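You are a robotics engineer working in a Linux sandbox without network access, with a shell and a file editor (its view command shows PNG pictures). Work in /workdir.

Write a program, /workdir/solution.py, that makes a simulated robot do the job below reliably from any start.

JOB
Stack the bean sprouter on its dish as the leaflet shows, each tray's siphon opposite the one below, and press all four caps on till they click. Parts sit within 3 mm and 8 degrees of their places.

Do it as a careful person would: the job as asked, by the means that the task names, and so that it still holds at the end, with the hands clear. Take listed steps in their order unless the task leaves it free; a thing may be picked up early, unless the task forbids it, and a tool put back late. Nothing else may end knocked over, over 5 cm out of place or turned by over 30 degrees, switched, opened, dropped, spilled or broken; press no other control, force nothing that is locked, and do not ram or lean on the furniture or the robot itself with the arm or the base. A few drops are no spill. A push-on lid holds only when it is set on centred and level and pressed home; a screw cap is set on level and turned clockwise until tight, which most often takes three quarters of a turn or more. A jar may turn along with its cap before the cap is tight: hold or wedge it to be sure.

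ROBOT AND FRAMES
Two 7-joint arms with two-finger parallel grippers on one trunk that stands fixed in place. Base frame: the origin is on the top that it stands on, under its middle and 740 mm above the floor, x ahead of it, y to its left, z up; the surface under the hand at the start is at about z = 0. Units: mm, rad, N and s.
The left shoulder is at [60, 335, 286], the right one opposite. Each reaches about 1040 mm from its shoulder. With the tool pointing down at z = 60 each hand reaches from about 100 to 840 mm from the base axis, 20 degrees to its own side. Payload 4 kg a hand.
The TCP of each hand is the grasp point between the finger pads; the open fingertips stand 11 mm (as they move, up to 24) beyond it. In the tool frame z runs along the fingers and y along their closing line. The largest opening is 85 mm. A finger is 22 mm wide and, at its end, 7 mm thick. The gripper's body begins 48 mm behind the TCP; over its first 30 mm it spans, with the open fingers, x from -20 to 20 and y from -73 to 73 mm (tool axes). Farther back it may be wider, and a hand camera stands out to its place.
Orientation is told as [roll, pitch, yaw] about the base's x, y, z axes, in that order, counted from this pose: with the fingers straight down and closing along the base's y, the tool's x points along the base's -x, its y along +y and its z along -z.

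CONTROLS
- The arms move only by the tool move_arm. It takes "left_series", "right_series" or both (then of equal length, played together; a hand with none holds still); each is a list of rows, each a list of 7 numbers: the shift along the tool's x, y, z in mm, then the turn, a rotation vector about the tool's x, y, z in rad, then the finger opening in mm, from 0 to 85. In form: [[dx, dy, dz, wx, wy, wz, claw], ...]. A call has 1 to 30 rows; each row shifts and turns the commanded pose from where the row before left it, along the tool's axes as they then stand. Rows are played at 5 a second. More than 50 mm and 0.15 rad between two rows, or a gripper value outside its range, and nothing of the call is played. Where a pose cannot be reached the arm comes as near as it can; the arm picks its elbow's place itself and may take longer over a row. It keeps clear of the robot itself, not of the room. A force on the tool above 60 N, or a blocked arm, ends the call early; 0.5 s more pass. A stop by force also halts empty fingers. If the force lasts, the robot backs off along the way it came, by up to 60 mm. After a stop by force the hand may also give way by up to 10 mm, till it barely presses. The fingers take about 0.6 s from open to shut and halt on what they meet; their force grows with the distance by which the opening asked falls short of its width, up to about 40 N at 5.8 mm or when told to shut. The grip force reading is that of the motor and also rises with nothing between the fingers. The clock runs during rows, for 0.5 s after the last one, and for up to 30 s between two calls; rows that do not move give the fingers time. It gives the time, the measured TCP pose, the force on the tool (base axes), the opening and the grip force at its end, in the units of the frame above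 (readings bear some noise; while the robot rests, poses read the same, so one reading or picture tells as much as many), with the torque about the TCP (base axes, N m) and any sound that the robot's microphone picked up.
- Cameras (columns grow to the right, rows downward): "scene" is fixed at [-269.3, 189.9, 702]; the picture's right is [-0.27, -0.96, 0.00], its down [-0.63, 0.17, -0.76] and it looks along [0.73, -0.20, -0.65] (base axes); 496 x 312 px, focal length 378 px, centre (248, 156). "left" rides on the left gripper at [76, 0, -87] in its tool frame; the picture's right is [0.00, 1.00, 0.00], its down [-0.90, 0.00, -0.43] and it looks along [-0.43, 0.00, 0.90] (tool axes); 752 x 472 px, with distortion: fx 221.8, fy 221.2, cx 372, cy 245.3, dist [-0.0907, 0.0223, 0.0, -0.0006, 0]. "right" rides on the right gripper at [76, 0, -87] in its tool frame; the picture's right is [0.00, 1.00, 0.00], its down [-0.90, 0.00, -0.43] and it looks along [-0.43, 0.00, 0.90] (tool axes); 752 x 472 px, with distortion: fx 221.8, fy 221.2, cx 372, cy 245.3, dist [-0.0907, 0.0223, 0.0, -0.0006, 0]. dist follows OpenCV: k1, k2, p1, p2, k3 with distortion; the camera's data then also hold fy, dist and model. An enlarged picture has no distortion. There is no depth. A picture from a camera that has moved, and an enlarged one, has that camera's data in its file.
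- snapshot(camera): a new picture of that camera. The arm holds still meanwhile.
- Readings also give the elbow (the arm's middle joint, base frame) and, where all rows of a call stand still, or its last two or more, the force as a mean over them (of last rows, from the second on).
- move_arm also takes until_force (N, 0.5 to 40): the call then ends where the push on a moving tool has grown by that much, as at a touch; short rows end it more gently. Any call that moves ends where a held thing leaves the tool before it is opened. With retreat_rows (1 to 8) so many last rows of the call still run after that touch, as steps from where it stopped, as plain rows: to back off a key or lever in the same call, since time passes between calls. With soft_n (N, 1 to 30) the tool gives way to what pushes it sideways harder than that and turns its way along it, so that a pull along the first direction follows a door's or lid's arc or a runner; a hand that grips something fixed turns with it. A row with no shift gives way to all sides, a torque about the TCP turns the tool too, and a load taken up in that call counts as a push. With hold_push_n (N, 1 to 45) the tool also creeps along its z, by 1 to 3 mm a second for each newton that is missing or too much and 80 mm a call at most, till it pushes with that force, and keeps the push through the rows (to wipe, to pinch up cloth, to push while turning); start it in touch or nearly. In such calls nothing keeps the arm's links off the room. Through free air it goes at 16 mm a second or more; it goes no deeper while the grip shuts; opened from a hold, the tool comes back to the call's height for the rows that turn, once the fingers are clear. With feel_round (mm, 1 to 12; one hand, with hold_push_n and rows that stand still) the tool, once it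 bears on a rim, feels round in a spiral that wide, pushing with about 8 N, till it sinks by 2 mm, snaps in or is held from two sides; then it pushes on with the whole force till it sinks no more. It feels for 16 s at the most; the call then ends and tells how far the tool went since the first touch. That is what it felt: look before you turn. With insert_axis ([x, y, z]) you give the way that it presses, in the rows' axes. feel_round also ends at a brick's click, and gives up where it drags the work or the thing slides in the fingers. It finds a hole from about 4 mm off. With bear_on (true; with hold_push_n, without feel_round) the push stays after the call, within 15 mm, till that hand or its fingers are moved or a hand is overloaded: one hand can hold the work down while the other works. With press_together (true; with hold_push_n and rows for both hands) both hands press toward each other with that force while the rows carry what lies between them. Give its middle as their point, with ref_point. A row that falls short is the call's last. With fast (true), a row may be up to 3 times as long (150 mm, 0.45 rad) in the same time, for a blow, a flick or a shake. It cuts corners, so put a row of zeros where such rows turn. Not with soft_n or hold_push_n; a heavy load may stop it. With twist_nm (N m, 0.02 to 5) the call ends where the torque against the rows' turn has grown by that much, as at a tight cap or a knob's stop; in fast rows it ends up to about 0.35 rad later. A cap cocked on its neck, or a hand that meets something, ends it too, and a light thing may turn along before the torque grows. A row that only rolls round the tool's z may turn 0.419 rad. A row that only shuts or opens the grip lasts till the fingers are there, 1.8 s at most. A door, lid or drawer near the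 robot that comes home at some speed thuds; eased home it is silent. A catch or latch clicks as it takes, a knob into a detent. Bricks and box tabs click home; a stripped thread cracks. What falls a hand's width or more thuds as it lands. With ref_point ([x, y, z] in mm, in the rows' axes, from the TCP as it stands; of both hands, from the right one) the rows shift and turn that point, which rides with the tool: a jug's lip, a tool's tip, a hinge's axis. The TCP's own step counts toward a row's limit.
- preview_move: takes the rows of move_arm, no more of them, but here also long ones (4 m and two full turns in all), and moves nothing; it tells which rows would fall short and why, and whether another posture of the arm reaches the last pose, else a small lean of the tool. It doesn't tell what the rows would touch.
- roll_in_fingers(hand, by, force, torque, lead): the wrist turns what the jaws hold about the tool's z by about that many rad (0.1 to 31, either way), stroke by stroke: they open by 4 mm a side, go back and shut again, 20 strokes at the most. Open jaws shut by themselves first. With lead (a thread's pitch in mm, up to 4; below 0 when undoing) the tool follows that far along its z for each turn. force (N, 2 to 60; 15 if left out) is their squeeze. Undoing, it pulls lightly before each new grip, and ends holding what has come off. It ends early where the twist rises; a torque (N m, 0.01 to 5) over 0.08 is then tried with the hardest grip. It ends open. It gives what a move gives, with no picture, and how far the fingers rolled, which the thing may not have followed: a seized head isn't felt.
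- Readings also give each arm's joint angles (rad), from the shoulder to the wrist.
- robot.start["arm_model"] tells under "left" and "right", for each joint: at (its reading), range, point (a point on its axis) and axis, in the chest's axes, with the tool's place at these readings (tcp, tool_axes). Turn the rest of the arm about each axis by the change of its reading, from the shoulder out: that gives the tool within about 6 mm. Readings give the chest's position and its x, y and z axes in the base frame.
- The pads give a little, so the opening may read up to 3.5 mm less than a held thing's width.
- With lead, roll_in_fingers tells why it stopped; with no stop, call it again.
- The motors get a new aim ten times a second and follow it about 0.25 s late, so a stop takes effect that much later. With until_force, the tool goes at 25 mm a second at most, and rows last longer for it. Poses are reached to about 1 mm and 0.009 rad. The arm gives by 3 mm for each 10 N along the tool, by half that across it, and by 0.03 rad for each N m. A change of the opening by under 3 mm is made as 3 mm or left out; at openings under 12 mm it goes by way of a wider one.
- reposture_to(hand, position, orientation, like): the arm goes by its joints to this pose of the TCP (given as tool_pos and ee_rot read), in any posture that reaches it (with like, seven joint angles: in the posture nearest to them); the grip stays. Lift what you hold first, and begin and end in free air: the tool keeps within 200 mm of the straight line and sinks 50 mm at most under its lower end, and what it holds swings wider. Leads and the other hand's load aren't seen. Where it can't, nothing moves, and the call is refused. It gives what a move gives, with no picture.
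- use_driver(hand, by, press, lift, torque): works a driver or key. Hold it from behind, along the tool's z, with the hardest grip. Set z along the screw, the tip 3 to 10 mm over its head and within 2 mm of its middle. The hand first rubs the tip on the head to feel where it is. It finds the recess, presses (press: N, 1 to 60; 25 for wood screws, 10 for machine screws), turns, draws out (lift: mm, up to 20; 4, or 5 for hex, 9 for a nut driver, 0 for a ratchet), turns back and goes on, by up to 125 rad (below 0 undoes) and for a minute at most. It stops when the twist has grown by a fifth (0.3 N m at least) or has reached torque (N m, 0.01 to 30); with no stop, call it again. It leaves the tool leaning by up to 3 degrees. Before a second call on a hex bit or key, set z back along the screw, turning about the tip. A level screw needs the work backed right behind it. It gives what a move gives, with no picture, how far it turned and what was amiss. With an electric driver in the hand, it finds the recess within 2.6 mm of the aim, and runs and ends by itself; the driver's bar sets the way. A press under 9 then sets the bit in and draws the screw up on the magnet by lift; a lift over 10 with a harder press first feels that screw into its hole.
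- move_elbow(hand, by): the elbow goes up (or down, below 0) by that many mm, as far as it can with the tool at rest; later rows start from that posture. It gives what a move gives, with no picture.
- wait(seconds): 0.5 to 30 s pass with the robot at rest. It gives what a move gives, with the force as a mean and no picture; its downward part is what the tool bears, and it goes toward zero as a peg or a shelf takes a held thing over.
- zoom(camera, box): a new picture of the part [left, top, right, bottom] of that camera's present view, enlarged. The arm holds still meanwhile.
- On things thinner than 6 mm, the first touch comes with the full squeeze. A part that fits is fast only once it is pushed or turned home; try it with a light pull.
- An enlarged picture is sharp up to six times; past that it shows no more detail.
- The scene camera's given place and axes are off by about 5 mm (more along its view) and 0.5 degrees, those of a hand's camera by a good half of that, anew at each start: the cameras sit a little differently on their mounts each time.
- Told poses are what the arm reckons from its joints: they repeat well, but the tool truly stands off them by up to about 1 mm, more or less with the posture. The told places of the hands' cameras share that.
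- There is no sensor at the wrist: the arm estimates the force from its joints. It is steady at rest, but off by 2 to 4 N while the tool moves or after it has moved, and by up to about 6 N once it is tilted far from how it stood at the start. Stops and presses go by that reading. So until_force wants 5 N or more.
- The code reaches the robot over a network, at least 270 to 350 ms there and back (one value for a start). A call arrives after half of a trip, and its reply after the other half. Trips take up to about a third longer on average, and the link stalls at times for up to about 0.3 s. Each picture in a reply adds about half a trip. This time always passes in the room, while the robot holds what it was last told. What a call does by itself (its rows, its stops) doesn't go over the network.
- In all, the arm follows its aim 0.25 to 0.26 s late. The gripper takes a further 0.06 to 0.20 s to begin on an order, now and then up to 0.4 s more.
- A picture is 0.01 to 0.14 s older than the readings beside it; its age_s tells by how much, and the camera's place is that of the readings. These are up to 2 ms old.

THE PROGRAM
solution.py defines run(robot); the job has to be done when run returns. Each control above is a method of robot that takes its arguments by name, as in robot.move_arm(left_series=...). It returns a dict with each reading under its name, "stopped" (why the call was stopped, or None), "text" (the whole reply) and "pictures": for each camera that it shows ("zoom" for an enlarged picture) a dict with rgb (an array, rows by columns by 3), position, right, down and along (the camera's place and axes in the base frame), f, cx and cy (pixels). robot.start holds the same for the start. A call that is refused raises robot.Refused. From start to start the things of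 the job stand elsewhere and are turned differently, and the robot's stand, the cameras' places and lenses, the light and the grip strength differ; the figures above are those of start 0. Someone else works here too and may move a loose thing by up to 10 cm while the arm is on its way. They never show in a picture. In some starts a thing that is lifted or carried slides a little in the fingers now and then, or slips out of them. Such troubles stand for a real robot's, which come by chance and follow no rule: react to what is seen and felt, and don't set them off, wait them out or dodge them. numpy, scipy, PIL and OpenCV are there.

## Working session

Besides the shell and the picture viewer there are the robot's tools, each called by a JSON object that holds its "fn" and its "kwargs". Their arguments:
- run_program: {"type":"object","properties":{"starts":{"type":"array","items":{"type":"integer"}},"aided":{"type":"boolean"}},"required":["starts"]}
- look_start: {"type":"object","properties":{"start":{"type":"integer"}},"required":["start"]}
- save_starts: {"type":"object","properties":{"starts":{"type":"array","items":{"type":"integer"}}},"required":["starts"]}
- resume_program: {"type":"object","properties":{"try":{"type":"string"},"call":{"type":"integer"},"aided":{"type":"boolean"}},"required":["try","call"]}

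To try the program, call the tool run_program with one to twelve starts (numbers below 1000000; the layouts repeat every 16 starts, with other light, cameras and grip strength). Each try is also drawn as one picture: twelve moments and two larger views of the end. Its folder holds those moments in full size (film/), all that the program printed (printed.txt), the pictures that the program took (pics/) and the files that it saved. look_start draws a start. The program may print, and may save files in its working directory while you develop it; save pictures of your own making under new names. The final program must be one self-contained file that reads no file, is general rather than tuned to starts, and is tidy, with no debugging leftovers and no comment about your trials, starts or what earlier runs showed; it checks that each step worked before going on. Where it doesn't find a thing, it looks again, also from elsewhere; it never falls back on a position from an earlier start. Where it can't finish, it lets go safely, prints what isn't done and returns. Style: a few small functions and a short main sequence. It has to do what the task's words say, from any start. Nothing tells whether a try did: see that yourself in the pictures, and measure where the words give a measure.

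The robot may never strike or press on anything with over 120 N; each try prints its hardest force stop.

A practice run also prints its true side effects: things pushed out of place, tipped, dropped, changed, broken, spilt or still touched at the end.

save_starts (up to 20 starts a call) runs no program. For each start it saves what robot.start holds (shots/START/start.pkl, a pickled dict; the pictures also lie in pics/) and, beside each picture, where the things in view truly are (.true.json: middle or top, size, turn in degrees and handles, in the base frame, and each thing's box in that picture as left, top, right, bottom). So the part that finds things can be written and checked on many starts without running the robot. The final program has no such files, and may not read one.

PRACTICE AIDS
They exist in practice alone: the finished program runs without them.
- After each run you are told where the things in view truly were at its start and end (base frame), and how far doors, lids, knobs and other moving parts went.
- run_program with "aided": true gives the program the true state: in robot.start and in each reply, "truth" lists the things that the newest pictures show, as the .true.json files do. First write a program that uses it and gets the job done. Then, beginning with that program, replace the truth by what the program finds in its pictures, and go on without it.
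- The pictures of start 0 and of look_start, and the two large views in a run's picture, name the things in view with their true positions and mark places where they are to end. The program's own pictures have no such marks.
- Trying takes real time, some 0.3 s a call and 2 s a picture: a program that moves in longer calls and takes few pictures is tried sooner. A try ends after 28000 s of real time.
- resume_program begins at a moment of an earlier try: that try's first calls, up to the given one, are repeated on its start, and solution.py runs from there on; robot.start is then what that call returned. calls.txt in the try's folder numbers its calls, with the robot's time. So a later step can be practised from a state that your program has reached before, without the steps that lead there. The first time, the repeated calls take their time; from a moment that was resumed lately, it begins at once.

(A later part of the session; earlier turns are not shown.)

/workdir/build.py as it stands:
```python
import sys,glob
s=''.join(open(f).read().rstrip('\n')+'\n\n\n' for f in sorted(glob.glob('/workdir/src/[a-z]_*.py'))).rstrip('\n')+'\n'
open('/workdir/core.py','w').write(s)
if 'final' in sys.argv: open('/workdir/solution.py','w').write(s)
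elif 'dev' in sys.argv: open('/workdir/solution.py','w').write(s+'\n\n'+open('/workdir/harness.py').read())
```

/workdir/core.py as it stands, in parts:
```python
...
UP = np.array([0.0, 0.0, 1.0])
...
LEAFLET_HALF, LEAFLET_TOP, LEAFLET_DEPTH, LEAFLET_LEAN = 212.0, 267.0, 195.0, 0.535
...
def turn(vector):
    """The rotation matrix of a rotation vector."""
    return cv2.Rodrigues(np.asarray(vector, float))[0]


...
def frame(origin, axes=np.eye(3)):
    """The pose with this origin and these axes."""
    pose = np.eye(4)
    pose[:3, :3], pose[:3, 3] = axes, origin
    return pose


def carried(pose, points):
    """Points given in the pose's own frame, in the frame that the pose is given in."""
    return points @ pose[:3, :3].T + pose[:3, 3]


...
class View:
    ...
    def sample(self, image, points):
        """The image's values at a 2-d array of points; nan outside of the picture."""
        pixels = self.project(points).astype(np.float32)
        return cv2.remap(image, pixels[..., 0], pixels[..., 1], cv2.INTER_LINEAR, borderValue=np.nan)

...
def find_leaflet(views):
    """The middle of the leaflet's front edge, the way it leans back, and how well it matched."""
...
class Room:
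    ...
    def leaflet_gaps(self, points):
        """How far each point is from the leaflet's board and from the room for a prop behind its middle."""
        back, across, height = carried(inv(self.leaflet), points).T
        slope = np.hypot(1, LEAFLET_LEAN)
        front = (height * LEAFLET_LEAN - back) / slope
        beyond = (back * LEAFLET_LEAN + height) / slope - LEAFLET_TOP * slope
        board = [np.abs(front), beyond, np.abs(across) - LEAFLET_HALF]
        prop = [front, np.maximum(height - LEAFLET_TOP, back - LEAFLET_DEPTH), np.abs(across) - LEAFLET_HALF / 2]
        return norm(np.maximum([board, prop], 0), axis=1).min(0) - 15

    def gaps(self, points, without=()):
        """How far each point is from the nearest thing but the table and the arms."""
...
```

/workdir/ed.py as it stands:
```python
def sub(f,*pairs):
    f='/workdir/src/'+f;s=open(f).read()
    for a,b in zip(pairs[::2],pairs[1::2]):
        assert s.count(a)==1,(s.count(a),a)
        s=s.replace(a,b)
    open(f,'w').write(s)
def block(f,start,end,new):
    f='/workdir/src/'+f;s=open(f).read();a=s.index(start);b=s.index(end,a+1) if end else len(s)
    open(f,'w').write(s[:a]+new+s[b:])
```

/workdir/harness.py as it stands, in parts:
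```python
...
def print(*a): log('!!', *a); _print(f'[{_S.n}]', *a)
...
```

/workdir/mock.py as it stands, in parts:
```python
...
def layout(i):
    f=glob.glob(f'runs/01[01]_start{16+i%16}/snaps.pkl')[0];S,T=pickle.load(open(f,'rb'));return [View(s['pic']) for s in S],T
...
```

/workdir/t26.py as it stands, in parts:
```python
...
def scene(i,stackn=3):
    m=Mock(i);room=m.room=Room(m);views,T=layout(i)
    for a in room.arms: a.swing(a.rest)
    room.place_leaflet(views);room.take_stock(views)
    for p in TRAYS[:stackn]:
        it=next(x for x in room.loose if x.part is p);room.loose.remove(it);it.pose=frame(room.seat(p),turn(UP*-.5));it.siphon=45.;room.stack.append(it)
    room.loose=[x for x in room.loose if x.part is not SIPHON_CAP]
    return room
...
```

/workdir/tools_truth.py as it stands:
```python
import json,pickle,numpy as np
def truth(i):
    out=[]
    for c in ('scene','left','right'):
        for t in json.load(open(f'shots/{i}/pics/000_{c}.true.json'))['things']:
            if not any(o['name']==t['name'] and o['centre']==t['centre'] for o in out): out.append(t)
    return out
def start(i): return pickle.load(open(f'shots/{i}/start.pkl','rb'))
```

```bash
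cd /workdir && cat > /tmp/e.py <<'EOF'
from ed import *
sub('d_room.py','''        board = [np.abs(front), beyond, np.abs(across) - LEAFLET_HALF]
        prop = [front, np.maximum(height - LEAFLET_TOP, back - LEAFLET_DEPTH), np.abs(across) - LEAFLET_HALF / 2]
''','''        board = [np.abs(front), beyond, abs(across) - LEAFLET_HALF]
        prop = [front, np.maximum(height - LEAFLET_TOP, back - LEAFLET_DEPTH), abs(across) - LEAFLET_HALF / 2]
''')
EOF
PYTHONPATH=. python3 /tmp/e.py; python3 build.py; awk 'length>112' core.py; export OMP_NUM_THREADS=1; (timeout 570 python3 t27.py 1 > m1.txt 2>&1 & timeout 570 python3 t27.py 2 > m2.txt 2>&1; wait); cat m1.txt m2.txt | cut -c1-170
```

```text
0 sip inv [ 653. -108.] [511. -62.] 3 r t0>1 z-1.0 | r t28>61 z0.0 | l t28>62 z1.0 | OK cpu 11
0 ven inv [ 695. -124.] [511. -62.] 5 r t0>1 z-1.0 | r t28>61 z0.0 | l t28>62 z1.0 | OK cpu 12
1 sip inv [263. 185.] [480.  45.] 3 l t28>62 z-0.0 | r t28>62 z1.0 | OK cpu 7
1 ven inv [789.  99.] [480.  45.] 5 l t55>35 z0.0 | r t28>62 z1.0 | OK cpu 8
2 sip inv [342. 350.] [497.  67.] 4 l t28>62 z0.0 | l t0>0 z0.0 | l t28>62 z1.0 | OK cpu 12
2 ven inv [421. 286.] [497.  67.] 5 l t28>62 z-0.0 | l t0>0 z0.0 | l t28>62 z1.0 | OK cpu 13
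3 sip inv [347. 309.] [202. 146.] 3 l t35>55 z-0.0 | r t20>50 z0.9 | OK cpu 6
3 ven inv [254. 319.] [202. 146.] 5 l t28>62 z-0.0 | r t0>0 z-0.0 | r t28>42 z0.9 | OK cpu 9
4 sip inv [ 309. -156.] [350.  97.] 2 l t28>62 z0.0 | r t20>50 z0.9 | OK cpu 7
4 ven inv [324. 248.] [350.  97.] 5 l t28>62 z-0.0 | r t28>62 z1.0 | OK cpu 8
5 sip inv [466.  46.] [221.  94.] 4 l t28>62 z0.0 | r t28>62 z1.0 | OK cpu 8
5 ven inv [429. 279.] [221.  94.] 5 l t28>62 z0.0 | r t28>62 z1.0 | OK cpu 8
6 sip inv [431. -27.] [186. -89.] 3 l t28>62 z0.0 | l t12>12 z-0.0 | l t28>62 z1.0 | OK cpu 8
6 ven inv [ 318. -298.] [186. -89.] 5 r t28>62 z-0.0 | l t0>0 z0.0 | l t28>62 z1.0 | OK cpu 10
7 sip inv [138. -71.] [451. -51.] 4 l t28>62 z0.0 | l t0>0 z0.0 | l t28>62 z1.0 | OK cpu 12
7 ven inv [649. 215.] [451. -51.] 5 l t55>35 z0.0 | r t28>62 z1.0 | OK cpu 9
8 sip inv [458. -92.] [421.  65.] 2 r t28>62 z0.0 | r t24>24 z-0.0 | r t28>62 z1.0 | OK cpu 11
8 ven inv [473. -88.] [421.  65.] 5 r t28>62 z0.0 | l t28>62 z1.0 | OK cpu 10
9 sip inv [748. 219.] [451.  52.] 4 FAIL cpu 6
9 ven inv [ 673. -214.] [451.  52.] 5 rA t28>28 z1.0 | r t28>62 z0.0 | l t28>62 z1.0 | OK cpu 19
10 sip inv [432. 114.] [449.   3.] 2 r t0>1 z-1.0 | l t28>63 z0.0 | r t28>62 z1.0 | OK cpu 11
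10 ven inv [ 263. -238.] [449.   3.] 5 r t28>62 z-0.0 | r t0>0 z0.0 | r t28>62 z1.0 | OK cpu 16
11 sip inv [309. -59.] [214. 101.] 3 r t28>62 z0.0 | l t28>62 z1.0 | OK cpu 10
11 ven inv [275. 377.] [214. 101.] 5 l t28>62 z0.0 | r t28>62 z1.0 | OK cpu 10
12 sip inv [ 629. -131.] [483. -96.] 4 r t0>1 z-1.0 | r t28>61 z-0.0 | r t0>0 z0.0 | r t28>62 z1.0 | OK cpu 17
12 ven inv [134. -56.] [483. -96.] 5 l t28>62 z0.0 | l t0>0 z0.0 | l t28>62 z1.0 | OK cpu 15
13 sip inv [493.  77.] [205.  32.] 4 l t28>62 z0.0 | r t28>62 z1.0 | OK cpu 9
13 ven inv [ 495. -131.] [205.  32.] 5 r t28>62 z0.0 | r t12>12 z0.0 | r t28>62 z1.0 | OK cpu 14
14 sip inv [354. -65.] [448.  83.] 3 r t28>62 z-0.0 | r t0>0 z0.0 | r t28>62 z1.0 | OK cpu 11
14 ven inv [467. -83.] [448.  83.] 5 r t28>62 z0.0 | l t12>58 z0.9 | OK cpu 10
15 sip inv [ 568. -108.] [506.   3.] 4 r t28>62 z-0.0 | r t0>0 z0.0 | r t28>62 z1.0 | OK cpu 14
15 ven inv [ 576. -134.] [506.   3.] 5 r t28>62 z0.0 | r t0>0 z0.0 | r t28>62 z1.0 | OK cpu 15
0 ven lie [497. 128.] [511. -62.] 5 l t0>0 z0.0 | l t28>62 z1.0 | OK cpu 8
0 sip lie [559.  53.] [511. -62.] 3 l t28>62 z1.0 | OK cpu 4
0 ven lie [ 453. -151.] [511. -62.] 5 lA t20>20 z1.0 | r t28>62 z1.0 | OK cpu 12
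1 ven lie [216. 165.] [480.  45.] 5 r t24>24 z0.0 | r t28>62 z1.0 | OK cpu 8
1 sip lie [ 231. -230.] [480.  45.] 2 l t12>58 z0.9 | OK cpu 3
1 ven lie [404. 108.] [480.  45.] 5 r t20>50 z0.9 | OK cpu 4
2 ven lie [147.  43.] [497.  67.] 5 l t28>62 z1.0 | OK cpu 4
2 sip lie [707. -43.] [497.  67.] 4 r t28>62 z1.0 | OK cpu 4
2 ven lie [573. 127.] [497.  67.] 5 lA t20>20 z1.0 | l t12>58 z0.9 | OK cpu 13
3 ven lie [421. -49.] [202. 146.] 5 l t12>58 z0.9 | OK cpu 3
3 sip lie [349. -28.] [202. 146.] 2 l t28>62 z1.0 | OK cpu 3
3 ven lie [146. 235.] [202. 146.] 5 FAIL cpu 4
4 ven lie [447. 168.] [350.  97.] 5 l t24>24 z-0.0 | l t28>62 z1.0 | OK cpu 8
4 sip lie [ 618. -105.] [350.  97.] 3 FAIL cpu 6
4 ven lie [455.  79.] [350.  97.] 5 rA t34>34 z1.0 | r t28>62 z1.0 | OK cpu 12
5 ven lie [296. 234.] [221.  94.] 5 r t0>0 z0.0 | l t28>62 z1.0 | OK cpu 8
5 sip lie [309. 169.] [221.  94.] 3 lA t20>20 z1.0 | l t12>12 z0.0 | l t28>62 z1.0 | OK cpu 15
5 ven lie [305. 155.] [221.  94.] 5 lA t20>20 z1.0 | r t12>58 z0.9 | OK cpu 12
6 ven lie [229. 204.] [186. -89.] 5 r t28>62 z1.0 | OK cpu 4
6 sip lie [ 210. -200.] [186. -89.] 2 l t12>12 z0.0 | l t28>62 z1.0 | OK cpu 5
6 ven lie [297. -82.] [186. -89.] 5 r t28>62 z1.0 | OK cpu 4
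7 ven lie [266.  15.] [451. -51.] 5 r t12>58 z0.9 | OK cpu 5
7 sip lie [290.  83.] [451. -51.] 2 r t28>62 z1.0 | OK cpu 4
7 ven lie [548. -46.] [451. -51.] 5 rA t20>20 z1.0 | r t12>12 z0.0 | r t28>62 z1.0 | OK cpu 20
8 ven lie [243. 135.] [421.  65.] 5 l t28>62 z1.0 | OK cpu 5
8 sip lie [ 732. -135.] [421.  65.] 2 FAIL cpu 6
8 ven lie [448. 168.] [421.  65.] 5 l t20>20 z-0.0 | l t28>62 z1.0 | OK cpu 11
9 ven lie [171. 131.] [451.  52.] 5 l t28>62 z1.0 | OK cpu 5
9 sip lie [ 667. -189.] [451.  52.] 2 FAIL cpu 6
9 ven lie [536. 104.] [451.  52.] 5 FAIL cpu 8
10 ven lie [276. 155.] [449.   3.] 5 l t28>62 z1.0 | OK cpu 5
10 sip lie [140. 211.] [449.   3.] 4 r t28>62 z1.0 | OK cpu 5
10 ven lie [543. -17.] [449.   3.] 5 rA t20>20 z1.0 | r t12>58 z0.9 | OK cpu 16
11 ven lie [305. 343.] [214. 101.] 5 l t35>55 z1.0 | OK cpu 5
11 sip lie [301. 169.] [214. 101.] 4 lA t20>20 z1.0 | l t12>58 z0.9 | OK cpu 14
11 ven lie [167.  14.] [214. 101.] 5 lA t28>28 z1.0 | r t12>58 z0.9 | OK cpu 13
12 ven lie [160. -25.] [483. -96.] 5 r t28>62 z1.0 | OK cpu 5
12 sip lie [ 648. -157.] [483. -96.] 2 r t28>62 z1.0 | OK cpu 3
12 ven lie [414. -12.] [483. -96.] 5 rA t20>20 z1.0 | r t24>24 z-0.0 | r t28>62 z1.0 | OK cpu 20
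13 ven lie [340. -79.] [205.  32.] 5 r t28>62 z1.0 | OK cpu 5
13 sip lie [497. -43.] [205.  32.] 4 r t28>62 z1.0 | OK cpu 5
13 ven lie [303.  15.] [205.  32.] 5 lA t20>20 z1.0 | r t28>62 z1.0 | OK cpu 13
14 ven lie [281. 172.] [448.  83.] 5 l t28>62 z1.0 | OK cpu 5
14 sip lie [ 341. -135.] [448.  83.] 2 rA t0>0 z1.0 | l t28>62 z1.0 | OK cpu 11
14 ven lie [439. -29.] [448.  83.] 5 l t28>28 z-0.0 | r t35>55 z1.0 | OK cpu 10
15 ven lie [549. 124.] [506.   3.] 5 l t24>24 z0.0 | l t28>62 z1.0 | OK cpu 9
15 sip lie [617. -23.] [506.   3.] 4 r t28>62 z1.0 | OK cpu 4
15 ven lie [ 490. -109.] [506.   3.] 5 r t20>20 z0.0 | r t28>62 z1.0 | OK cpu 9
```

```bash
cd /workdir && cat > /tmp/c.py <<'EOF'
from mock import *
from t26 import scene
for i,xy in [(9,(748,219)),(4,(618,-105)),(8,(732,-135)),(9,(667,-189)),(3,(146,235)),(9,(536,104)),(9,(673,-214))]:
    room=scene(i,3);p=np.array([[*xy,9.]])
    print(i,xy,'leaflet frame',carried(inv(room.leaflet),p).round(),'gap',room.leaflet_gaps(p).round(),'wall',(room.wall[1]-p@room.wall[0]).round(),room.gaps(p).round())
EOF
PYTHONPATH=. OMP_NUM_THREADS=1 python3 /tmp/c.py; cat t26.py | head -30; ls runs | tail -30
```

```text
from mock import *
import core
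def scene(i,stackn=3):
    m=Mock(i);room=m.room=Room(m);views,T=layout(i)
    for a in room.arms: a.swing(a.rest)
    room.place_leaflet(views);room.take_stock(views)
    for p in TRAYS[:stackn]:
        it=next(x for x in room.loose if x.part is p);room.loose.remove(it);it.pose=frame(room.seat(p),turn(UP*-.5));it.siphon=45.;room.stack.append(it)
    room.loose=[x for x in room.loose if x.part is not SIPHON_CAP]
    return room
if __name__=='__main__':
  for i,xy in ((8,(307.5,-108.4)),(11,(446.5,297))):
    room=scene(i);item=Item(SIPHON_CAP,np.array([*xy,0.]));item.pose=frame([*xy,21.],pitched(0,np.pi));room.loose.append(item)
    spots,ways=handy_spots(room,item),grasps(room,item,TILTS);print(len(spots),len(ways))
    seen=set()
    for r,arm,pose in ways:
        hold=inv(pose)@item.pose;held=np.degrees(np.arctan2(hold[0,2],-hold[2,2]))
        if (arm.name,round(held)) in seen: continue
        seen.add((arm.name,round(held)))
        print(arm.name,'held %.0f'%held,'rating %.1f'%r,[int(np.degrees(l)+.5) for l in np.radians([0,20,-20,90,105,120,-90,-105,-120,179]) if setting_down(arm,item,hold,spots,[l]) is not None])
030_start10
030_start14
030_start15
030_start7
031_start10
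032_start0
033_start48
033_start49
033_start50
033_start51
033_start52
033_start53
033_start54
033_start55
034_start56
034_start57
034_start58
034_start59
034_start60
034_start61
034_start62
034_start63
035_start64
035_start65
035_start66
035_start67
035_start68
035_start69
035_start70
035_start71Traceback (most recent call last):
  File "/tmp/c.py", line 1, in <module>
    from mock import *
  File "/workdir/mock.py", line 2, in <module>
    from core import *
  File "/workdir/core.py", line 14, in <module>
    import cv2
ModuleNotFoundError: No module named 'cv2'
```

```bash
cd /workdir && PYTHONPATH=.:$PYTHONPATH OMP_NUM_THREADS=1 python3 /tmp/c.py
```

```text
9 (748, 219) leaflet frame [[161. 195.   9.]] gap [74.] wall [27.] [27.]
4 (618, -105) leaflet frame [[  83. -137.    9.]] gap [16.] wall [126.] [16.]
8 (732, -135) leaflet frame [[ 142. -165.    9.]] gap [44.] wall [53.] [44.]
9 (667, -189) leaflet frame [[  95. -216.    9.]] gap [64.] wall [108.] [64.]
3 (146, 235) leaflet frame [[-281.  217.    9.]] gap [237.] wall [506.] [26.]
9 (536, 104) leaflet frame [[-47.  72.   9.]] gap [30.] wall [239.] [21.]
9 (673, -214) leaflet frame [[ 101. -241.    9.]] gap [75.] wall [102.] [75.]
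```

```bash
cd /workdir && python3 build.py dev && cat harness.py
```

```text
import functools, pickle, traceback
np.set_printoptions(precision=2, suppress=True, linewidth=250)
_L = open('log.txt', 'w')
_print = print
def log(*a): _print(*a, file=_L, flush=True)
def print(*a): log('!!', *a); _print(f'[{_S.n}]', *a)
class _S: n = 0; known = []; pics = []
class Spy:
    def __init__(s, robot): s.robot = robot; s.start = robot.start; s.Refused = robot.Refused; s.truth(robot.start)
    def truth(s, r):
        out = []
        for t in r.get('truth') or []:
            e = (t['name'], tuple(t['centre']), t['yaw'] if 'tray' in t['name'] else 0, t['tilt'])
            if e not in _S.known:
                out.append('%s %s y%d t%d' % (e[0].split()[-1], [int(x) for x in e[1]], e[2], e[3])); _S.known.append(e)
        return ' | '.join(out)
    def __getattr__(s, name):
        def f(**k):
            _S.n += 1
            try: r = getattr(s.robot, name)(**k)
            except s.Refused as e:
                log(_S.n, name, 'REFUSED', e, k); raise
            h = k.get('hand') or k.get('camera') or ('left' if 'left_series' in k else 'right')
            if name in ('snapshot', 'zoom'): log(' ', _S.n, name, h, k.get('box', ''), s.truth(r))
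            else:
                ex = {a: b for a, b in k.items() if a in ('until_force', 'hold_push_n', 'feel_round', 'soft_n')}
                log(' ', _S.n, 't%.0f' % r['t'], name[:4], h[0], r[h + '_tool_pos'], np.array(r[h + '_ee_rot']), 'j35', np.array(r[h + '_joint angles'])[[2, 4]], 'F', r[h + '_contact_force'], 'g', r[h + '_finger_gap'], r[h + '_finger_force'], ex or '', r['stopped'] or '', r.get('heard', ''), s.truth(r))
            return r
        return f
def _wrap(name, show):
    g = globals()[name]
    @functools.wraps(g)
    def f(*a, **k):
        r = g(*a, **k); log('   ', name, show(a, k, r)); return r
    globals()[name] = f
def _keep(a, k, r):
    p = {x: y for x, y in a[0].picture.items() if x != 'rgb'}
    _S.pics.append(dict(n=_S.n, pic=p, origin=a[0].origin, axes=a[0].axes, part=a[1].name, args=a[2:], kw=k, out=r))
    return '%s from %s to %s axis %s share %.2f' % (a[1].name, a[2], r[0], np.degrees(r[1][:2]), r[2])
_wrap('fit', _keep)
_wrap('fit_mount', lambda a, k, r: (len(a[0]), r))
_wrap('find_siphon', lambda a, k, r: None if r is None else (r, np.degrees(bearing(r - a[2])).round(1), apart(r, a[2]).round(2)))
for _n in ('approach', 'take', 'set_down', 'line_up', 'stack_on', 'press_on', 'survey', 'gauge', 'free_hands', 'lower'):
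    def _m(n):
        g = globals()[n]
        def f(*a, **k):
            log('>', n, *[x.part.name + str(x.foot) if isinstance(x, Item) else x.name if isinstance(x, Arm) else x[:3, 3] if isinstance(x, np.ndarray) else '' for x in a])
            r = g(*a, **k)
            if n == 'survey': log('  stock', [(i.part.name, i.foot.round().astype(int).tolist()) for i in a[0].stack + a[0].loose])
            if n == 'lower': log('  short by %.1f' % r)
            return r
        globals()[n] = f
    _m(_n)
_wrap('find_cap', lambda a, k, r: None if r is None else (r[:3, 3], r[:3, 2]))
_run = run
def run(robot):
    try: _run(Spy(robot))
    except Exception: log(traceback.format_exc()); raise
    finally: pickle.dump(_S.pics, open('fits.pkl', 'wb'))
```

{"fn": "run_program", "kwargs": {"starts": [72,73,74,75,76,77,78,79]}}

```text
start 72: the program ran to its end; ended at 553 s after 294 calls; force stops 0; side effects: none; picture: runs/036_start72/film.png
truly, at the start (base frame, mm): drip dish middle [416.0, 67.0, 18.0], turned -171.0 degrees; sprouting tray middle [357.0, -208.0, 23.0], turned -70.0 degrees; sprouting tray middle [566.0, -293.0, 23.0], turned -88.0 degrees; sprouting tray middle [566.0, 404.0, 23.0], turned 78.0 degrees; sprouter lid middle [298.0, 274.0, 19.0], turned -83.0 degrees; siphon cap middle [458.0, -335.0, 11.0], turned -14.0 degrees; siphon cap middle [356.0, -435.0, 11.0], turned 112.0 degrees; siphon cap middle [505.0, 208.0, 11.0], turned 170.0 degrees; vent cap middle [442.0, 528.0, 9.0], turned -36.0 degrees; leaflet middle [674.0, 28.0, 133.0], turned -90.0 degrees
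truly, at the end (base frame, mm): drip dish middle [416.0, 67.0, 18.0], turned -171.0 degrees; sprouting tray middle [417.0, 67.0, 52.0], turned -30.0 degrees; sprouting tray middle [416.0, 68.0, 90.0], turned 150.0 degrees; sprouting tray middle [417.0, 67.0, 128.0], turned -30.0 degrees; sprouter lid middle [417.0, 66.0, 162.0], turned -113.0 degrees; vent cap middle [417.0, 66.0, 180.0], turned -96.0 degrees
[111] Trouble: the yellow tray slipped out of the fingers.
[184] Trouble: the blue tray slipped out of the fingers.
[293] The sprouter is stacked and all four caps have clicked.

start 73: the program ran to its end; ended at 803 s after 355 calls; force stops 0; side effects: none; picture: runs/036_start73/film.png
truly, at the start (base frame, mm): drip dish middle [450.0, 52.0, 18.0], turned -120.0 degrees; sprouting tray middle [126.0, -176.0, 23.0], turned -111.0 degrees; sprouting tray middle [473.0, -247.0, 23.0], turned 107.0 degrees; sprouting tray middle [490.0, 293.0, 23.0], turned -115.0 degrees; sprouter lid middle [213.0, 189.0, 19.0], turned -130.0 degrees; siphon cap middle [377.0, -368.0, 11.0], turned 24.0 degrees; siphon cap middle [607.0, -376.0, 11.0], turned 39.0 degrees; siphon cap middle [474.0, 527.0, 11.0], turned -148.0 degrees; vent cap middle [515.0, 447.0, 9.0], turned 112.0 degrees; leaflet middle [674.0, 28.0, 133.0], turned -90.0 degrees
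truly, at the end (base frame, mm): drip dish middle [450.0, 52.0, 18.0], turned -120.0 degrees; sprouting tray middle [451.0, 52.0, 52.0], turned -44.0 degrees; sprouting tray middle [452.0, 51.0, 90.0], turned 137.0 degrees; sprouting tray middle [451.0, 52.0, 128.0], turned -43.0 degrees; sprouter lid middle [452.0, 52.0, 162.0], turned -177.0 degrees; vent cap middle [452.0, 52.0, 180.0], turned 68.0 degrees
[121] Trouble: the siphon cap slipped out of the fingers.
[212] Trouble: the blue tray does not sit right.
[354] The sprouter is stacked and all four caps have clicked.

start 74: the program ran to its end; ended at 570 s after 276 calls; force stops 0; side effects: none; picture: runs/036_start74/film.png
truly, at the start (base frame, mm): drip dish middle [453.0, 6.0, 18.0], turned 0.0 degrees; sprouting tray middle [649.0, -106.0, 23.0], turned -86.0 degrees; sprouting tray middle [676.0, 115.0, 23.0], turned 79.0 degrees; sprouting tray middle [257.0, 140.0, 23.0], turned -25.0 degrees; sprouter lid middle [145.0, -101.0, 19.0], turned 13.0 degrees; siphon cap middle [759.0, -61.0, 11.0], turned -177.0 degrees; siphon cap middle [884.0, 194.0, 11.0], turned -141.0 degrees; siphon cap middle [286.0, -69.0, 11.0], turned 119.0 degrees; vent cap middle [43.0, 121.0, 9.0], turned 57.0 degrees; leaflet middle [527.0, 332.0, 133.0], turned 0.0 degrees
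truly, at the end (base frame, mm): drip dish middle [453.0, 7.0, 18.0], turned 0.0 degrees; sprouting tray middle [453.0, 7.0, 52.0], turned -46.0 degrees; sprouting tray middle [455.0, 7.0, 90.0], turned 135.0 degrees; sprouting tray middle [454.0, 7.0, 128.0], turned -46.0 degrees; sprouter lid middle [454.0, 7.0, 162.0], turned 73.0 degrees; vent cap middle [454.0, 7.0, 180.0], turned 12.0 degrees
[275] The sprouter is stacked and all four caps have clicked.

start 75: the program ran to its end; ended at 464 s after 236 calls; force stops 0; side effects: none; picture: runs/036_start75/film.png
truly, at the start (base frame, mm): drip dish middle [217.0, 103.0, 18.0], turned 113.0 degrees; sprouting tray middle [254.0, -285.0, 23.0], turned 154.0 degrees; sprouting tray middle [447.0, 37.0, 23.0], turned 18.0 degrees; sprouting tray middle [278.0, 338.0, 23.0], turned -82.0 degrees; sprouter lid middle [406.0, 539.0, 19.0], turned 1.0 degrees; siphon cap middle [527.0, -287.0, 11.0], turned -63.0 degrees; siphon cap middle [266.0, -106.0, 11.0], turned 1.0 degrees; siphon cap middle [496.0, 373.0, 11.0], turned -162.0 degrees; vent cap middle [271.0, 550.0, 9.0], turned 83.0 degrees; leaflet middle [682.0, 125.0, 133.0], turned -90.0 degrees
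truly, at the end (base frame, mm): drip dish middle [217.0, 103.0, 18.0], turned 113.0 degrees; sprouting tray middle [218.0, 103.0, 52.0], turned -165.0 degrees; sprouting tray middle [217.0, 104.0, 90.0], turned 15.0 degrees; sprouting tray middle [218.0, 103.0, 128.0], turned -165.0 degrees; sprouter lid middle [217.0, 103.0, 162.0], turned -119.0 degrees; vent cap middle [217.0, 103.0, 180.0], turned -6.0 degrees
[234] The sprouter is stacked and all four caps have clicked.

start 76: the program ran to its end; ended at 612 s after 285 calls; force stops 0; side effects: none; picture: runs/036_start76/film.png
truly, at the start (base frame, mm): drip dish middle [484.0, -98.0, 18.0], turned 3.0 degrees; sprouting tray middle [977.0, -59.0, 23.0], turned 85.0 degrees; sprouting tray middle [712.0, -52.0, 23.0], turned 95.0 degrees; sprouting tray middle [257.0, 140.0, 23.0], turned -25.0 degrees; sprouter lid middle [251.0, -44.0, 19.0], turned 4.0 degrees; siphon cap middle [1000.0, 156.0, 11.0], turned 12.0 degrees; siphon cap middle [547.0, 147.0, 11.0], turned -11.0 degrees; siphon cap middle [121.0, 79.0, 11.0], turned 99.0 degrees; vent cap middle [186.0, -162.0, 9.0], turned -122.0 degrees; leaflet middle [573.0, 310.0, 133.0], turned 6.0 degrees
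truly, at the end (base frame, mm): drip dish middle [484.0, -98.0, 18.0], turned 3.0 degrees; sprouting tray middle [485.0, -98.0, 52.0], turned 105.0 degrees; sprouting tray middle [484.0, -98.0, 90.0], turned -75.0 degrees; sprouting tray middle [484.0, -99.0, 128.0], turned 105.0 degrees; sprouter lid middle [484.0, -97.0, 162.0], turned 34.0 degrees; vent cap middle [484.0, -97.0, 180.0], turned -92.0 degrees
[283] The sprouter is stacked and all four caps have clicked.

start 77: the program ran to its end; ended at 557 s after 274 calls; force stops 0; side effects: none; picture: runs/036_start77/film.png
truly, at the start (base frame, mm): drip dish middle [211.0, 33.0, 18.0], turned -116.0 degrees; sprouting tray middle [249.0, -206.0, 23.0], turned 9.0 degrees; sprouting tray middle [579.0, -349.0, 23.0], turned -18.0 degrees; sprouting tray middle [471.0, 95.0, 23.0], turned -165.0 degrees; sprouter lid middle [324.0, 322.0, 19.0], turned 110.0 degrees; siphon cap middle [429.0, -144.0, 11.0], turned 63.0 degrees; siphon cap middle [207.0, -318.0, 11.0], turned 172.0 degrees; siphon cap middle [352.0, 128.0, 11.0], turned -19.0 degrees; leaflet middle [676.0, 3.0, 133.0], turned -90.0 degrees
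truly, at the end (base frame, mm): drip dish middle [211.0, 33.0, 18.0], turned -116.0 degrees; sprouting tray middle [211.0, 33.0, 52.0], turned -16.0 degrees; sprouting tray middle [210.0, 32.0, 90.0], turned 164.0 degrees; sprouting tray middle [211.0, 32.0, 128.0], turned -16.0 degrees; sprouter lid middle [210.0, 32.0, 162.0], turned 125.0 degrees; vent cap middle [210.0, 32.0, 180.0], turned 145.0 degrees
[272] The sprouter is stacked and all four caps have clicked.

start 78: the program ran to its end; ended at 795 s after 358 calls; force stops 0; side effects: none; picture: runs/036_start78/film.png
truly, at the start (base frame, mm): drip dish middle [447.0, 87.0, 18.0], turned -174.0 degrees; sprouting tray middle [542.0, -161.0, 23.0], turned 166.0 degrees; sprouting tray middle [701.0, 71.0, 23.0], turned -175.0 degrees; sprouting tray middle [245.0, 69.0, 23.0], turned -83.0 degrees; sprouter lid middle [302.0, -219.0, 19.0], turned 37.0 degrees; siphon cap middle [864.0, -107.0, 11.0], turned 50.0 degrees; siphon cap middle [863.0, 148.0, 11.0], turned -26.0 degrees; siphon cap middle [86.0, 5.0, 11.0], turned -68.0 degrees; leaflet middle [536.0, 323.0, 133.0], turned -2.0 degrees
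truly, at the end (base frame, mm): drip dish middle [447.0, 87.0, 18.0], turned -174.0 degrees; sprouting tray middle [447.0, 87.0, 52.0], turned -180.0 degrees; sprouting tray middle [447.0, 86.0, 90.0], turned 0.0 degrees; sprouting tray middle [447.0, 87.0, 128.0], turned 179.0 degrees; sprouter lid middle [447.0, 88.0, 162.0], turned 82.0 degrees; vent cap middle [447.0, 88.0, 180.0], turned -172.0 degrees
[45] Trouble: the green tray slipped out of the fingers.
[272] Trouble: the vent cap slipped out of the fingers.
[320] Trouble: the vent cap slipped out of the fingers.
[356] The sprouter is stacked and all four caps have clicked.

start 79: the program ran to its end; ended at 898 s after 388 calls; force stops 0; side effects: none; picture: runs/036_start79/film.png
truly, at the start (base frame, mm): drip dish middle [505.0, 1.0, 18.0], turned -175.0 degrees; sprouting tray middle [729.0, -99.0, 23.0], turned -62.0 degrees; sprouting tray middle [915.0, 228.0, 23.0], turned 96.0 degrees; sprouting tray middle [210.0, 88.0, 23.0], turned 11.0 degrees; sprouter lid middle [293.0, -172.0, 19.0], turned -105.0 degrees; siphon cap middle [905.0, 11.0, 11.0], turned 97.0 degrees; siphon cap middle [608.0, 130.0, 11.0], turned 104.0 degrees; siphon cap middle [120.0, -33.0, 11.0], turned -115.0 degrees; vent cap middle [89.0, -124.0, 9.0], turned 157.0 degrees; leaflet middle [570.0, 287.0, 133.0], turned -1.0 degrees
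truly, at the end (base frame, mm): drip dish middle [506.0, 1.0, 18.0], turned -175.0 degrees; sprouting tray middle [505.0, 1.0, 52.0], turned -30.0 degrees; sprouting tray middle [506.0, 0.0, 90.0], turned 148.0 degrees; sprouting tray middle [506.0, 1.0, 128.0], turned -32.0 degrees; sprouter lid middle [507.0, 1.0, 162.0], turned -60.0 degrees; vent cap middle [507.0, 1.0, 180.0], turned -172.0 degrees
[60] Trouble: the green tray slipped out of the fingers.
[168] Trouble: the yellow tray slipped out of the fingers.
[224] Trouble: the fingers missed the siphon cap.
[386] The sprouter is stacked and all four caps have clicked.
```

View /workdir/runs/036_start79/film.png

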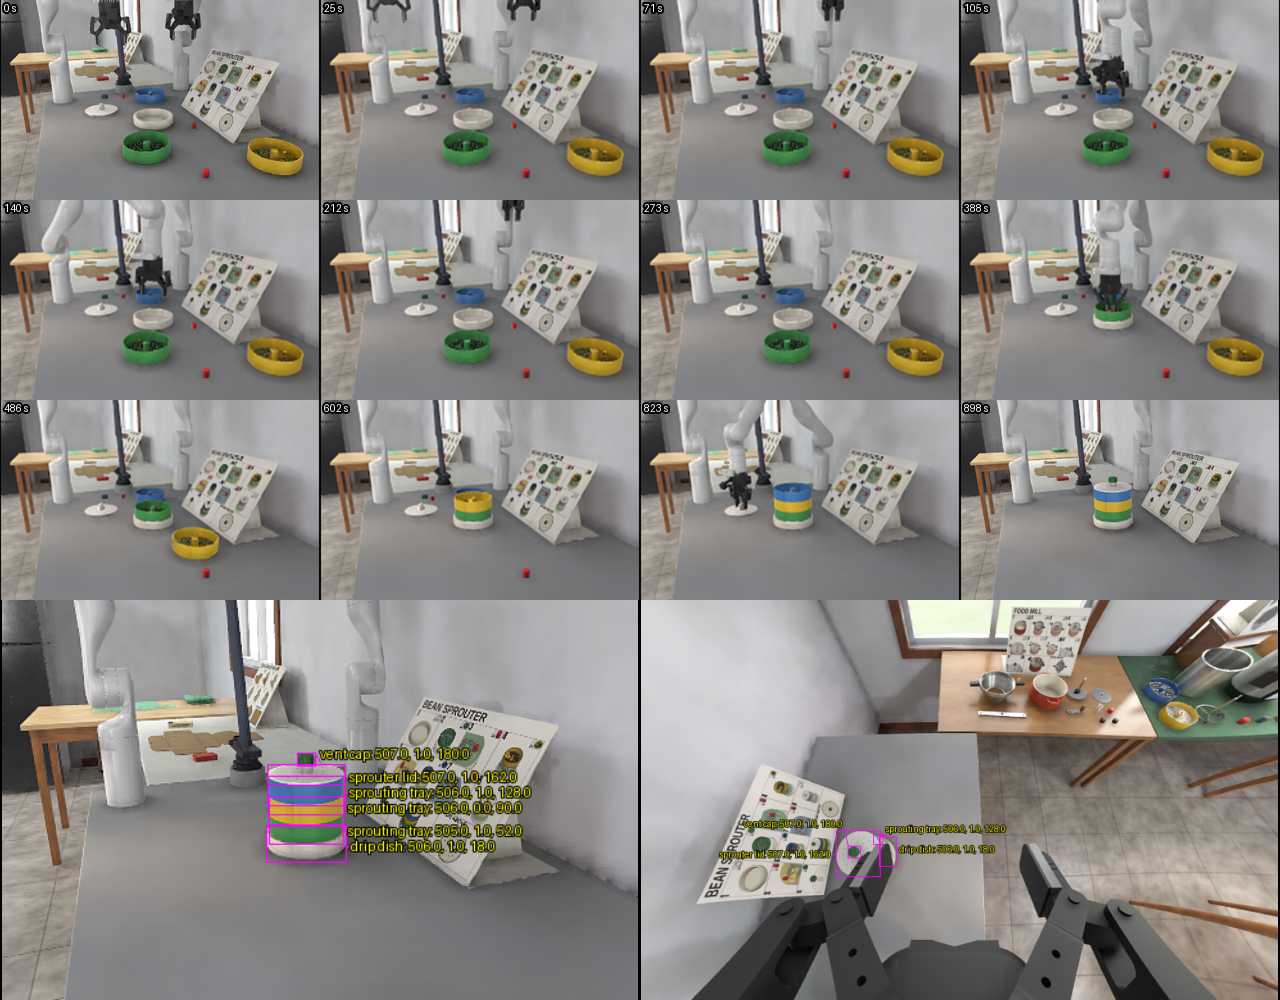

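```bash
cd /workdir && cat lg.py; python3 lg.py 036_start79 212 232 | cut -c1-230; echo; python3 lg.py 036_start73 196 216 | cut -c1-230
```

```text
"""lg.py run from to : compact log between call numbers"""
import sys,re
f=sys.argv[1];f=f if f.endswith('.txt') else f'runs/{f}/log.txt'
rs=list(zip(map(int,sys.argv[2::2]),map(int,sys.argv[3::2])));n=0
for l in open(f):
    m=re.match(r'\s+(\d+) ',l)
    if m: n=int(m.group(1))
    if not any(a<=n<=b for a,b in rs): continue
    if re.search(r'(snapshot (left|right)|zoom (left|right) \[[^]]*\]) *$',l): continue
    l=re.sub(r'j35 \[[^]]*\] ','',l);l=re.sub(r'stopped in row (\d+) \(\w+ hand\): the force on the tool changed.*?as the tool got',r'STOP\1',l)
    l=l.replace("{'until_force': 8.0}",'U').replace("; the commanded pose is now the measured one",'').replace('np.float64','').replace('array','')
    l=re.sub(r'stopped in row (\d+) \(\w+ hand\)',r'row\1',l);l=re.sub(r' +',' ',l).replace(', ',' ')
    print(l.rstrip()[:260])
 212 t547 move l [505.7 0.7 134.0] [ 0. 0.01 -1.61] F [1.2 2.6 -0.1] g 19.6 40.7 U
 213 t551 move l [505.9 1.0 114.1] [ 0. 0.01 -1.61] F [-0.1 3.3 0.0] g 19.6 40.7 U STOP13
 short by 1.1
 214 t552 move l [505.8 1.0 114.0] [ 0. 0.01 -1.6 ] F [-0.1 3.0 -0.5] g 31.6 0.0
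 215 t554 move l [505.3 0.9 163.7] [ 0. 0.01 -1.6 ] F [-0.1 0.9 -2.3] g 31.6 0.1
 216 t556 move l [505.1 1.1 199.0] [ 0. 0.01 -1.59] F [-0.6 2.8 -2.5] g 85.2 0.2
 fit yellow tray from [506.26 0.16 68.3 ] to [506.34 0.18 67.08] axis [0.03 0.39] share 0.99
 find_siphon (([468.35 23.57 90.94]) (148.4) (44.62))
> approach siphon cap[124.52 -36. 0. ]
 219 t560 repo l [124.4 -35.9 116.2] [-0. 0. -2.62] F [2.3 3.6 -1.5] g 85.2 0.1
 fit siphon cap from [120.44 -33.51 0. ] to [120.38 -33.64 -0. ] axis [0. 0.] share 0.93
 find_cap (([120.38 -33.64 -0. ]) ([0. 0. 1.]))
> take left siphon cap[120.38 -33.64 -0. ] [120.38 -33.64 30.8 ]
 222 t563 move l [120.1 -33.4 86.0] [-0. 0. -2.62] F [1.3 3.4 -0.7] g 36.4 0.0
 223 t566 move l [120.3 -33.6 31.4] [-0. 0. -2.62] F [1.0 3.9 0.1] g 36.4 0.1 U
 224 t568 move l [120.4 -33.6 31.3] [-0. 0. -2.62] F [1.1 3.9 0.1] g 0.0 29.3
!! Trouble: the fingers missed the siphon cap.
> free_hands
 225 t569 move l [120.4 -33.6 31.3] [-0. 0. -2.62] F [0.9 3.9 0.2] g 12.0 0.0
 226 t571 move l [120.4 -33.6 82.2] [-0. 0. -2.62] F [1.1 3.2 -2.8] g 12.0 0.0
 227 t573 move l [120.2 -33.2 118.1] [-0. 0. -2.62] F [1.5 5.2 -0.2] g 85.2 0.0
> survey
 228 t576 repo l [332.0 55.6 251.7] [-0. 0. -2.88] F [0.4 2.0 -1.6] g 85.2 0.0
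 229 t580 repo l [400.2 270.3 400.5] [-0. 0. -3.14] F [0.9 2.9 -1.2] g 85.2 0.0
 231 t583 repo l [450.9 319.4 639.2] [0. 0.79 3.14] F [-0.3 1.5 -0.2] g 85.2 0.1
 232 t585 repo r [399.7 -269.5 399.6] [0. 0. 3.14] F [0.6 -0.6 0.9] g 85.2 0.0

 196 t429 move l [490.8 292.8 46.7] [0. 0. 3.14] F [0.6 -0.7 -2.0] g 37.5 0.0 U
 197 t431 move l [490.6 292.9 46.9] [0. 0. 3.14] F [0.9 -0.4 -2.0] g 19.9 39.3
 198 t434 move l [491.0 292.3 117.3] [0. 0. 3.14] F [-0.2 -0.1 -3.7] g 19.9 40.2
> stack_on left
> line_up left
 199 t435 repo l [491.1 292.3 160.1] [0. 0. 3.14] F [-0.6 -0.1 -3.3] g 19.9 39.6
 200 t439 repo l [420.5 122.5 207.0] [ 0. -0.01 -2.52] F [0.9 0.5 -3.4] g 19.9 39.9
 201 t444 repo l [286.5 8.5 252.8] [ 0. -0. -1.88] F [0.1 1.0 -2.1] g 19.9 39.5
 fit yellow tray from [452.47 50.52 67.2 ] to [452.11 50.91 67.8 ] axis [-0. 0.] share 0.88
 204 t447 repo l [451.6 50.6 201.8] [ 0. -0. -1.88] F [-1.0 0.1 -2.1] g 19.9 39.4
 fit blue tray from [451.41 50.58 154.9 ] to [451.31 49.88 155.28] axis [-0.07 0.51] share 0.68
 find_siphon None
> lower left [451.15 51.59 151.82]
 206 t450 move l [450.5 52.0 173.5] [-0. 0.01 -1.88] F [0.1 -1.5 -1.5] g 19.9 39.8 U
 207 t454 move l [451.7 51.1 154.8] [ 0. 0.01 -1.88] F [-0.2 -0.1 0.0] g 19.6 40.0 U STOP14
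 short by 3.0
 208 t455 move l [451.7 51.1 154.7] [ 0. 0.01 -1.88] F [-0.3 -0.7 -1.3] g 31.6 0.0
 209 t457 move l [451.3 51.4 204.8] [ 0. 0.01 -1.88] F [0.1 1.0 -2.5] g 31.6 0.1
 210 t459 move l [451.0 51.9 240.2] [-0. 0.01 -1.88] F [0.9 -0.2 -2.7] g 84.8 0.1
 fit blue tray from [451.56 50.86 108.28] to [452.08 50.66 104.97] axis [-0.12 0.28] share 1.00
 find_siphon (([480.84 16.26 129.19]) (-50.1) (44.83))
!! Trouble: the blue tray does not sit right.
> free_hands
> survey
 213 t466 repo l [400.5 269.8 400.4] [-0. 0. 3.14] F [0.8 -1.6 -1.0] g 84.8 0.0
 215 t470 repo l [450.1 319.1 640.2] [0. 0.79 3.14] F [-0.7 -1.7 -2.2] g 84.8 0.0
 216 t472 repo r [399.5 -269.7 399.5] [0. 0. 3.14] F [0.6 -1.1 2.4] g 85.1 0.1
```

```bash
cd /workdir && python3 lg.py 036_start79 232 250 | cut -c1-260; grep -h "stock" runs/036_start79/log.txt | cut -c1-330
```

```text
 232 t585 repo r [399.7 -269.5 399.6] [0. 0. 3.14] F [0.6 -0.6 0.9] g 85.2 0.0
 234 t588 repo r [449.7 -320.2 640.2] [0. 0.79 3.14] F [4.3 0.7 0.6] g 85.2 0.2
 235 t595 repo l [430.3 199.9 399.6] [ 0. 0. -1.57] F [1.6 3.5 -0.9] g 85.2 0.0
 237 t602 repo l [449.1 319.8 640.2] [-0. 0.78 3.14] F [1.3 3.2 -0.7] g 85.2 0.1
 238 t608 repo r [430.4 -199.5 399.5] [0. 0. 1.57] F [-0.4 -1.1 3.7] g 85.2 0.0
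 stock [('dish' [505 2 0]) ('green tray' [506 1 29]) ('yellow tray' [506 0 67]) ('blue tray' [210 89 0]) ('lid' [297 -175 0]) ('vent cap' [94 -127 0]) ('siphon cap' [148 -96 0]) ('siphon cap' [910 12 0])]
> approach siphon cap[147.91 -96.11 0. ]
 240 t616 repo r [450.2 -319.7 639.1] [ 0. 0.78 -3.14] F [3.9 -0.3 0.0] g 85.2 0.1
 241 t619 repo l [524.8 152.8 398.2] [-0.1 0.58 2.64] F [-0.4 2.8 -1.0] g 85.2 0.1
 242 t622 repo l [401.9 41.6 159.8] [-0.11 0.38 2.19] F [1.3 3.0 0.6] g 85.2 0.1
 243 t624 repo l [147.4 -95.7 159.3] [-0. 0. 1.31] F [2.5 1.6 -1.6] g 85.2 0.0
 244 t626 repo l [147.9 -96.4 115.4] [-0. 0. 1.31] F [-0.8 2.7 -0.4] g 85.2 0.1
 fit siphon cap from [143.95 -94.11 0. ] to [143.78 -93.51 -0. ] axis [-0. -0.] share 1.00
 find_cap (([143.78 -93.51 -0. ]) ([0. 0. 1.]))
> take left siphon cap[143.78 -93.51 -0. ] [143.78 -93.51 30.8 ]
 247 t628 move l [143.5 -93.1 86.1] [-0. 0. 1.31] F [1.6 2.5 -0.6] g 36.4 0.0
 248 t632 move l [143.6 -92.6 30.6] [0. 0. 1.31] F [0.4 2.2 0.8] g 36.4 0.1 U
 249 t634 move l [143.7 -92.7 31.0] [0. 0. 1.31] F [0.5 2.1 1.1] g 17.6 40.5
 250 t636 move l [143.6 -92.2 102.3] [-0. 0. 1.31] F [0.1 3.5 -1.4] g 17.6 40.8
> press_on left
> line_up left
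  stock [('dish', [509, -4, 0]), ('green tray', [727, -97, 0]), ('yellow tray', [912, 227, 0]), ('blue tray', [209, 82, 0]), ('lid', [297, -179, 0]), ('vent cap', [95, -131, 0]), ('siphon cap', [604, 124, 0]), ('siphon cap', [911, 8, 0]), ('siphon cap', [126, -41, 0])]
  stock [('dish', [507, 0, 0]), ('green tray', [728, -96, 0]), ('yellow tray', [917, 228, 0]), ('blue tray', [215, 83, 0]), ('lid', [293, -175, 0]), ('vent cap', [89, -126, 0]), ('siphon cap', [609, 131, 0]), ('siphon cap', [127, -38, 0]), ('siphon cap', [903, 10, 0])]
  stock [('dish', [504, 2, 0]), ('green tray', [505, 1, 29]), ('yellow tray', [758, 56, 0]), ('blue tray', [210, 89, 0]), ('lid', [297, -175, 0]), ('vent cap', [90, -125, 0]), ('siphon cap', [125, -36, 0]), ('siphon cap', [911, 13, 0])]
  stock [('dish', [505, 2, 0]), ('green tray', [506, 1, 29]), ('yellow tray', [506, 0, 67]), ('blue tray', [210, 89, 0]), ('lid', [297, -175, 0]), ('vent cap', [94, -127, 0]), ('siphon cap', [148, -96, 0]), ('siphon cap', [910, 12, 0])]
```

```bash
cd /workdir && cat > /tmp/c.py <<'EOF'
from mock import *
tiles=[]
for i in range(16):
    views,T=layout(i);front,angle,score=find_leaflet(views);F=frame(front,turn(UP*angle))
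    u,z=np.meshgrid(np.linspace(212,-212,318),np.linspace(267,0,226))
    P=carried(F,np.stack([z*LEAFLET_LEAN,u,z],-1))
    best=None
    for v in views:
        im=np.stack([v.sample(v.picture['rgb'][...,c].astype(np.float32),P) for c in range(3)],-1)
        s=(np.nan_to_num(im).max(-1)>70).mean()+0.002*np.nanstd(cv2.Laplacian(np.nan_to_num(im).mean(-1).astype(np.float32),-1))
        if best is None or s>best[0]: best=s,np.nan_to_num(im)
    tiles.append(best[1].astype(np.uint8));print(i,round(score,2),end='; ')
M=np.vstack([np.hstack(tiles[r*4:r*4+4]) for r in range(4)])
cv2.imwrite('/tmp/a.png',M[...,::-1])
EOF
PYTHONPATH=.:$PYTHONPATH OMP_NUM_THREADS=1 python3 /tmp/c.py
```

```text
0 0.39; 1 0.43; 2 0.43; 3 0.42; 4 0.43; 5 0.43; 6 0.41; 7 0.4; 8 0.42; 9 0.37; 10 0.44; 11 0.44; 12 0.41; 13 0.42; 14 0.37; 15 0.42; 
```

View /tmp/a.png

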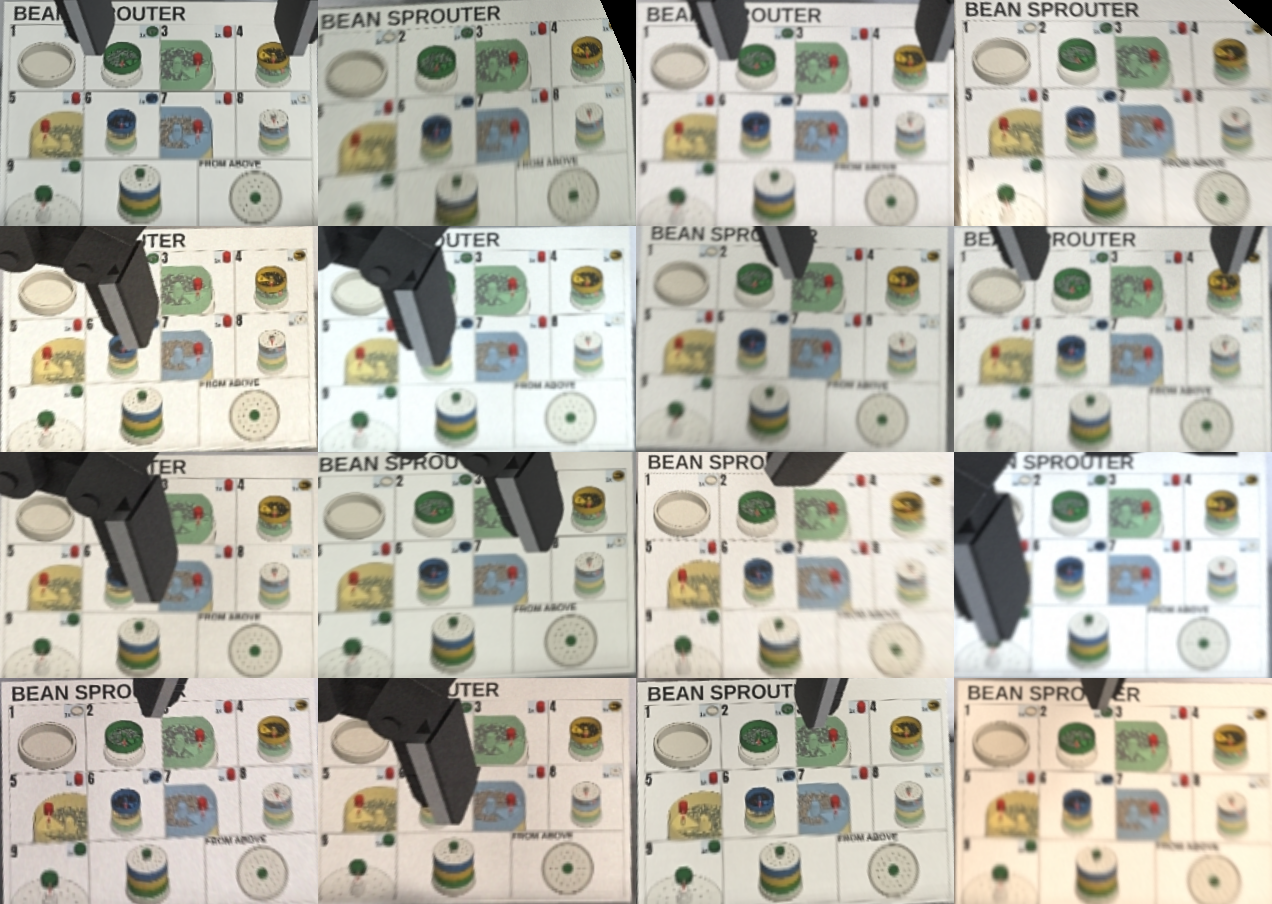

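```bash
cd /workdir && python3 build.py final && cp solution.py keep/final_v8.py && rm -rf keep/src_v8 && cp -r src keep/src_v8 && wc -l solution.py && grep -n "open(\|pickle\|truth" solution.py; python3 -m pyflakes solution.py 2>&1 | head
```

```text
1282 solution.py
python3.13: No module named pyflakes
```

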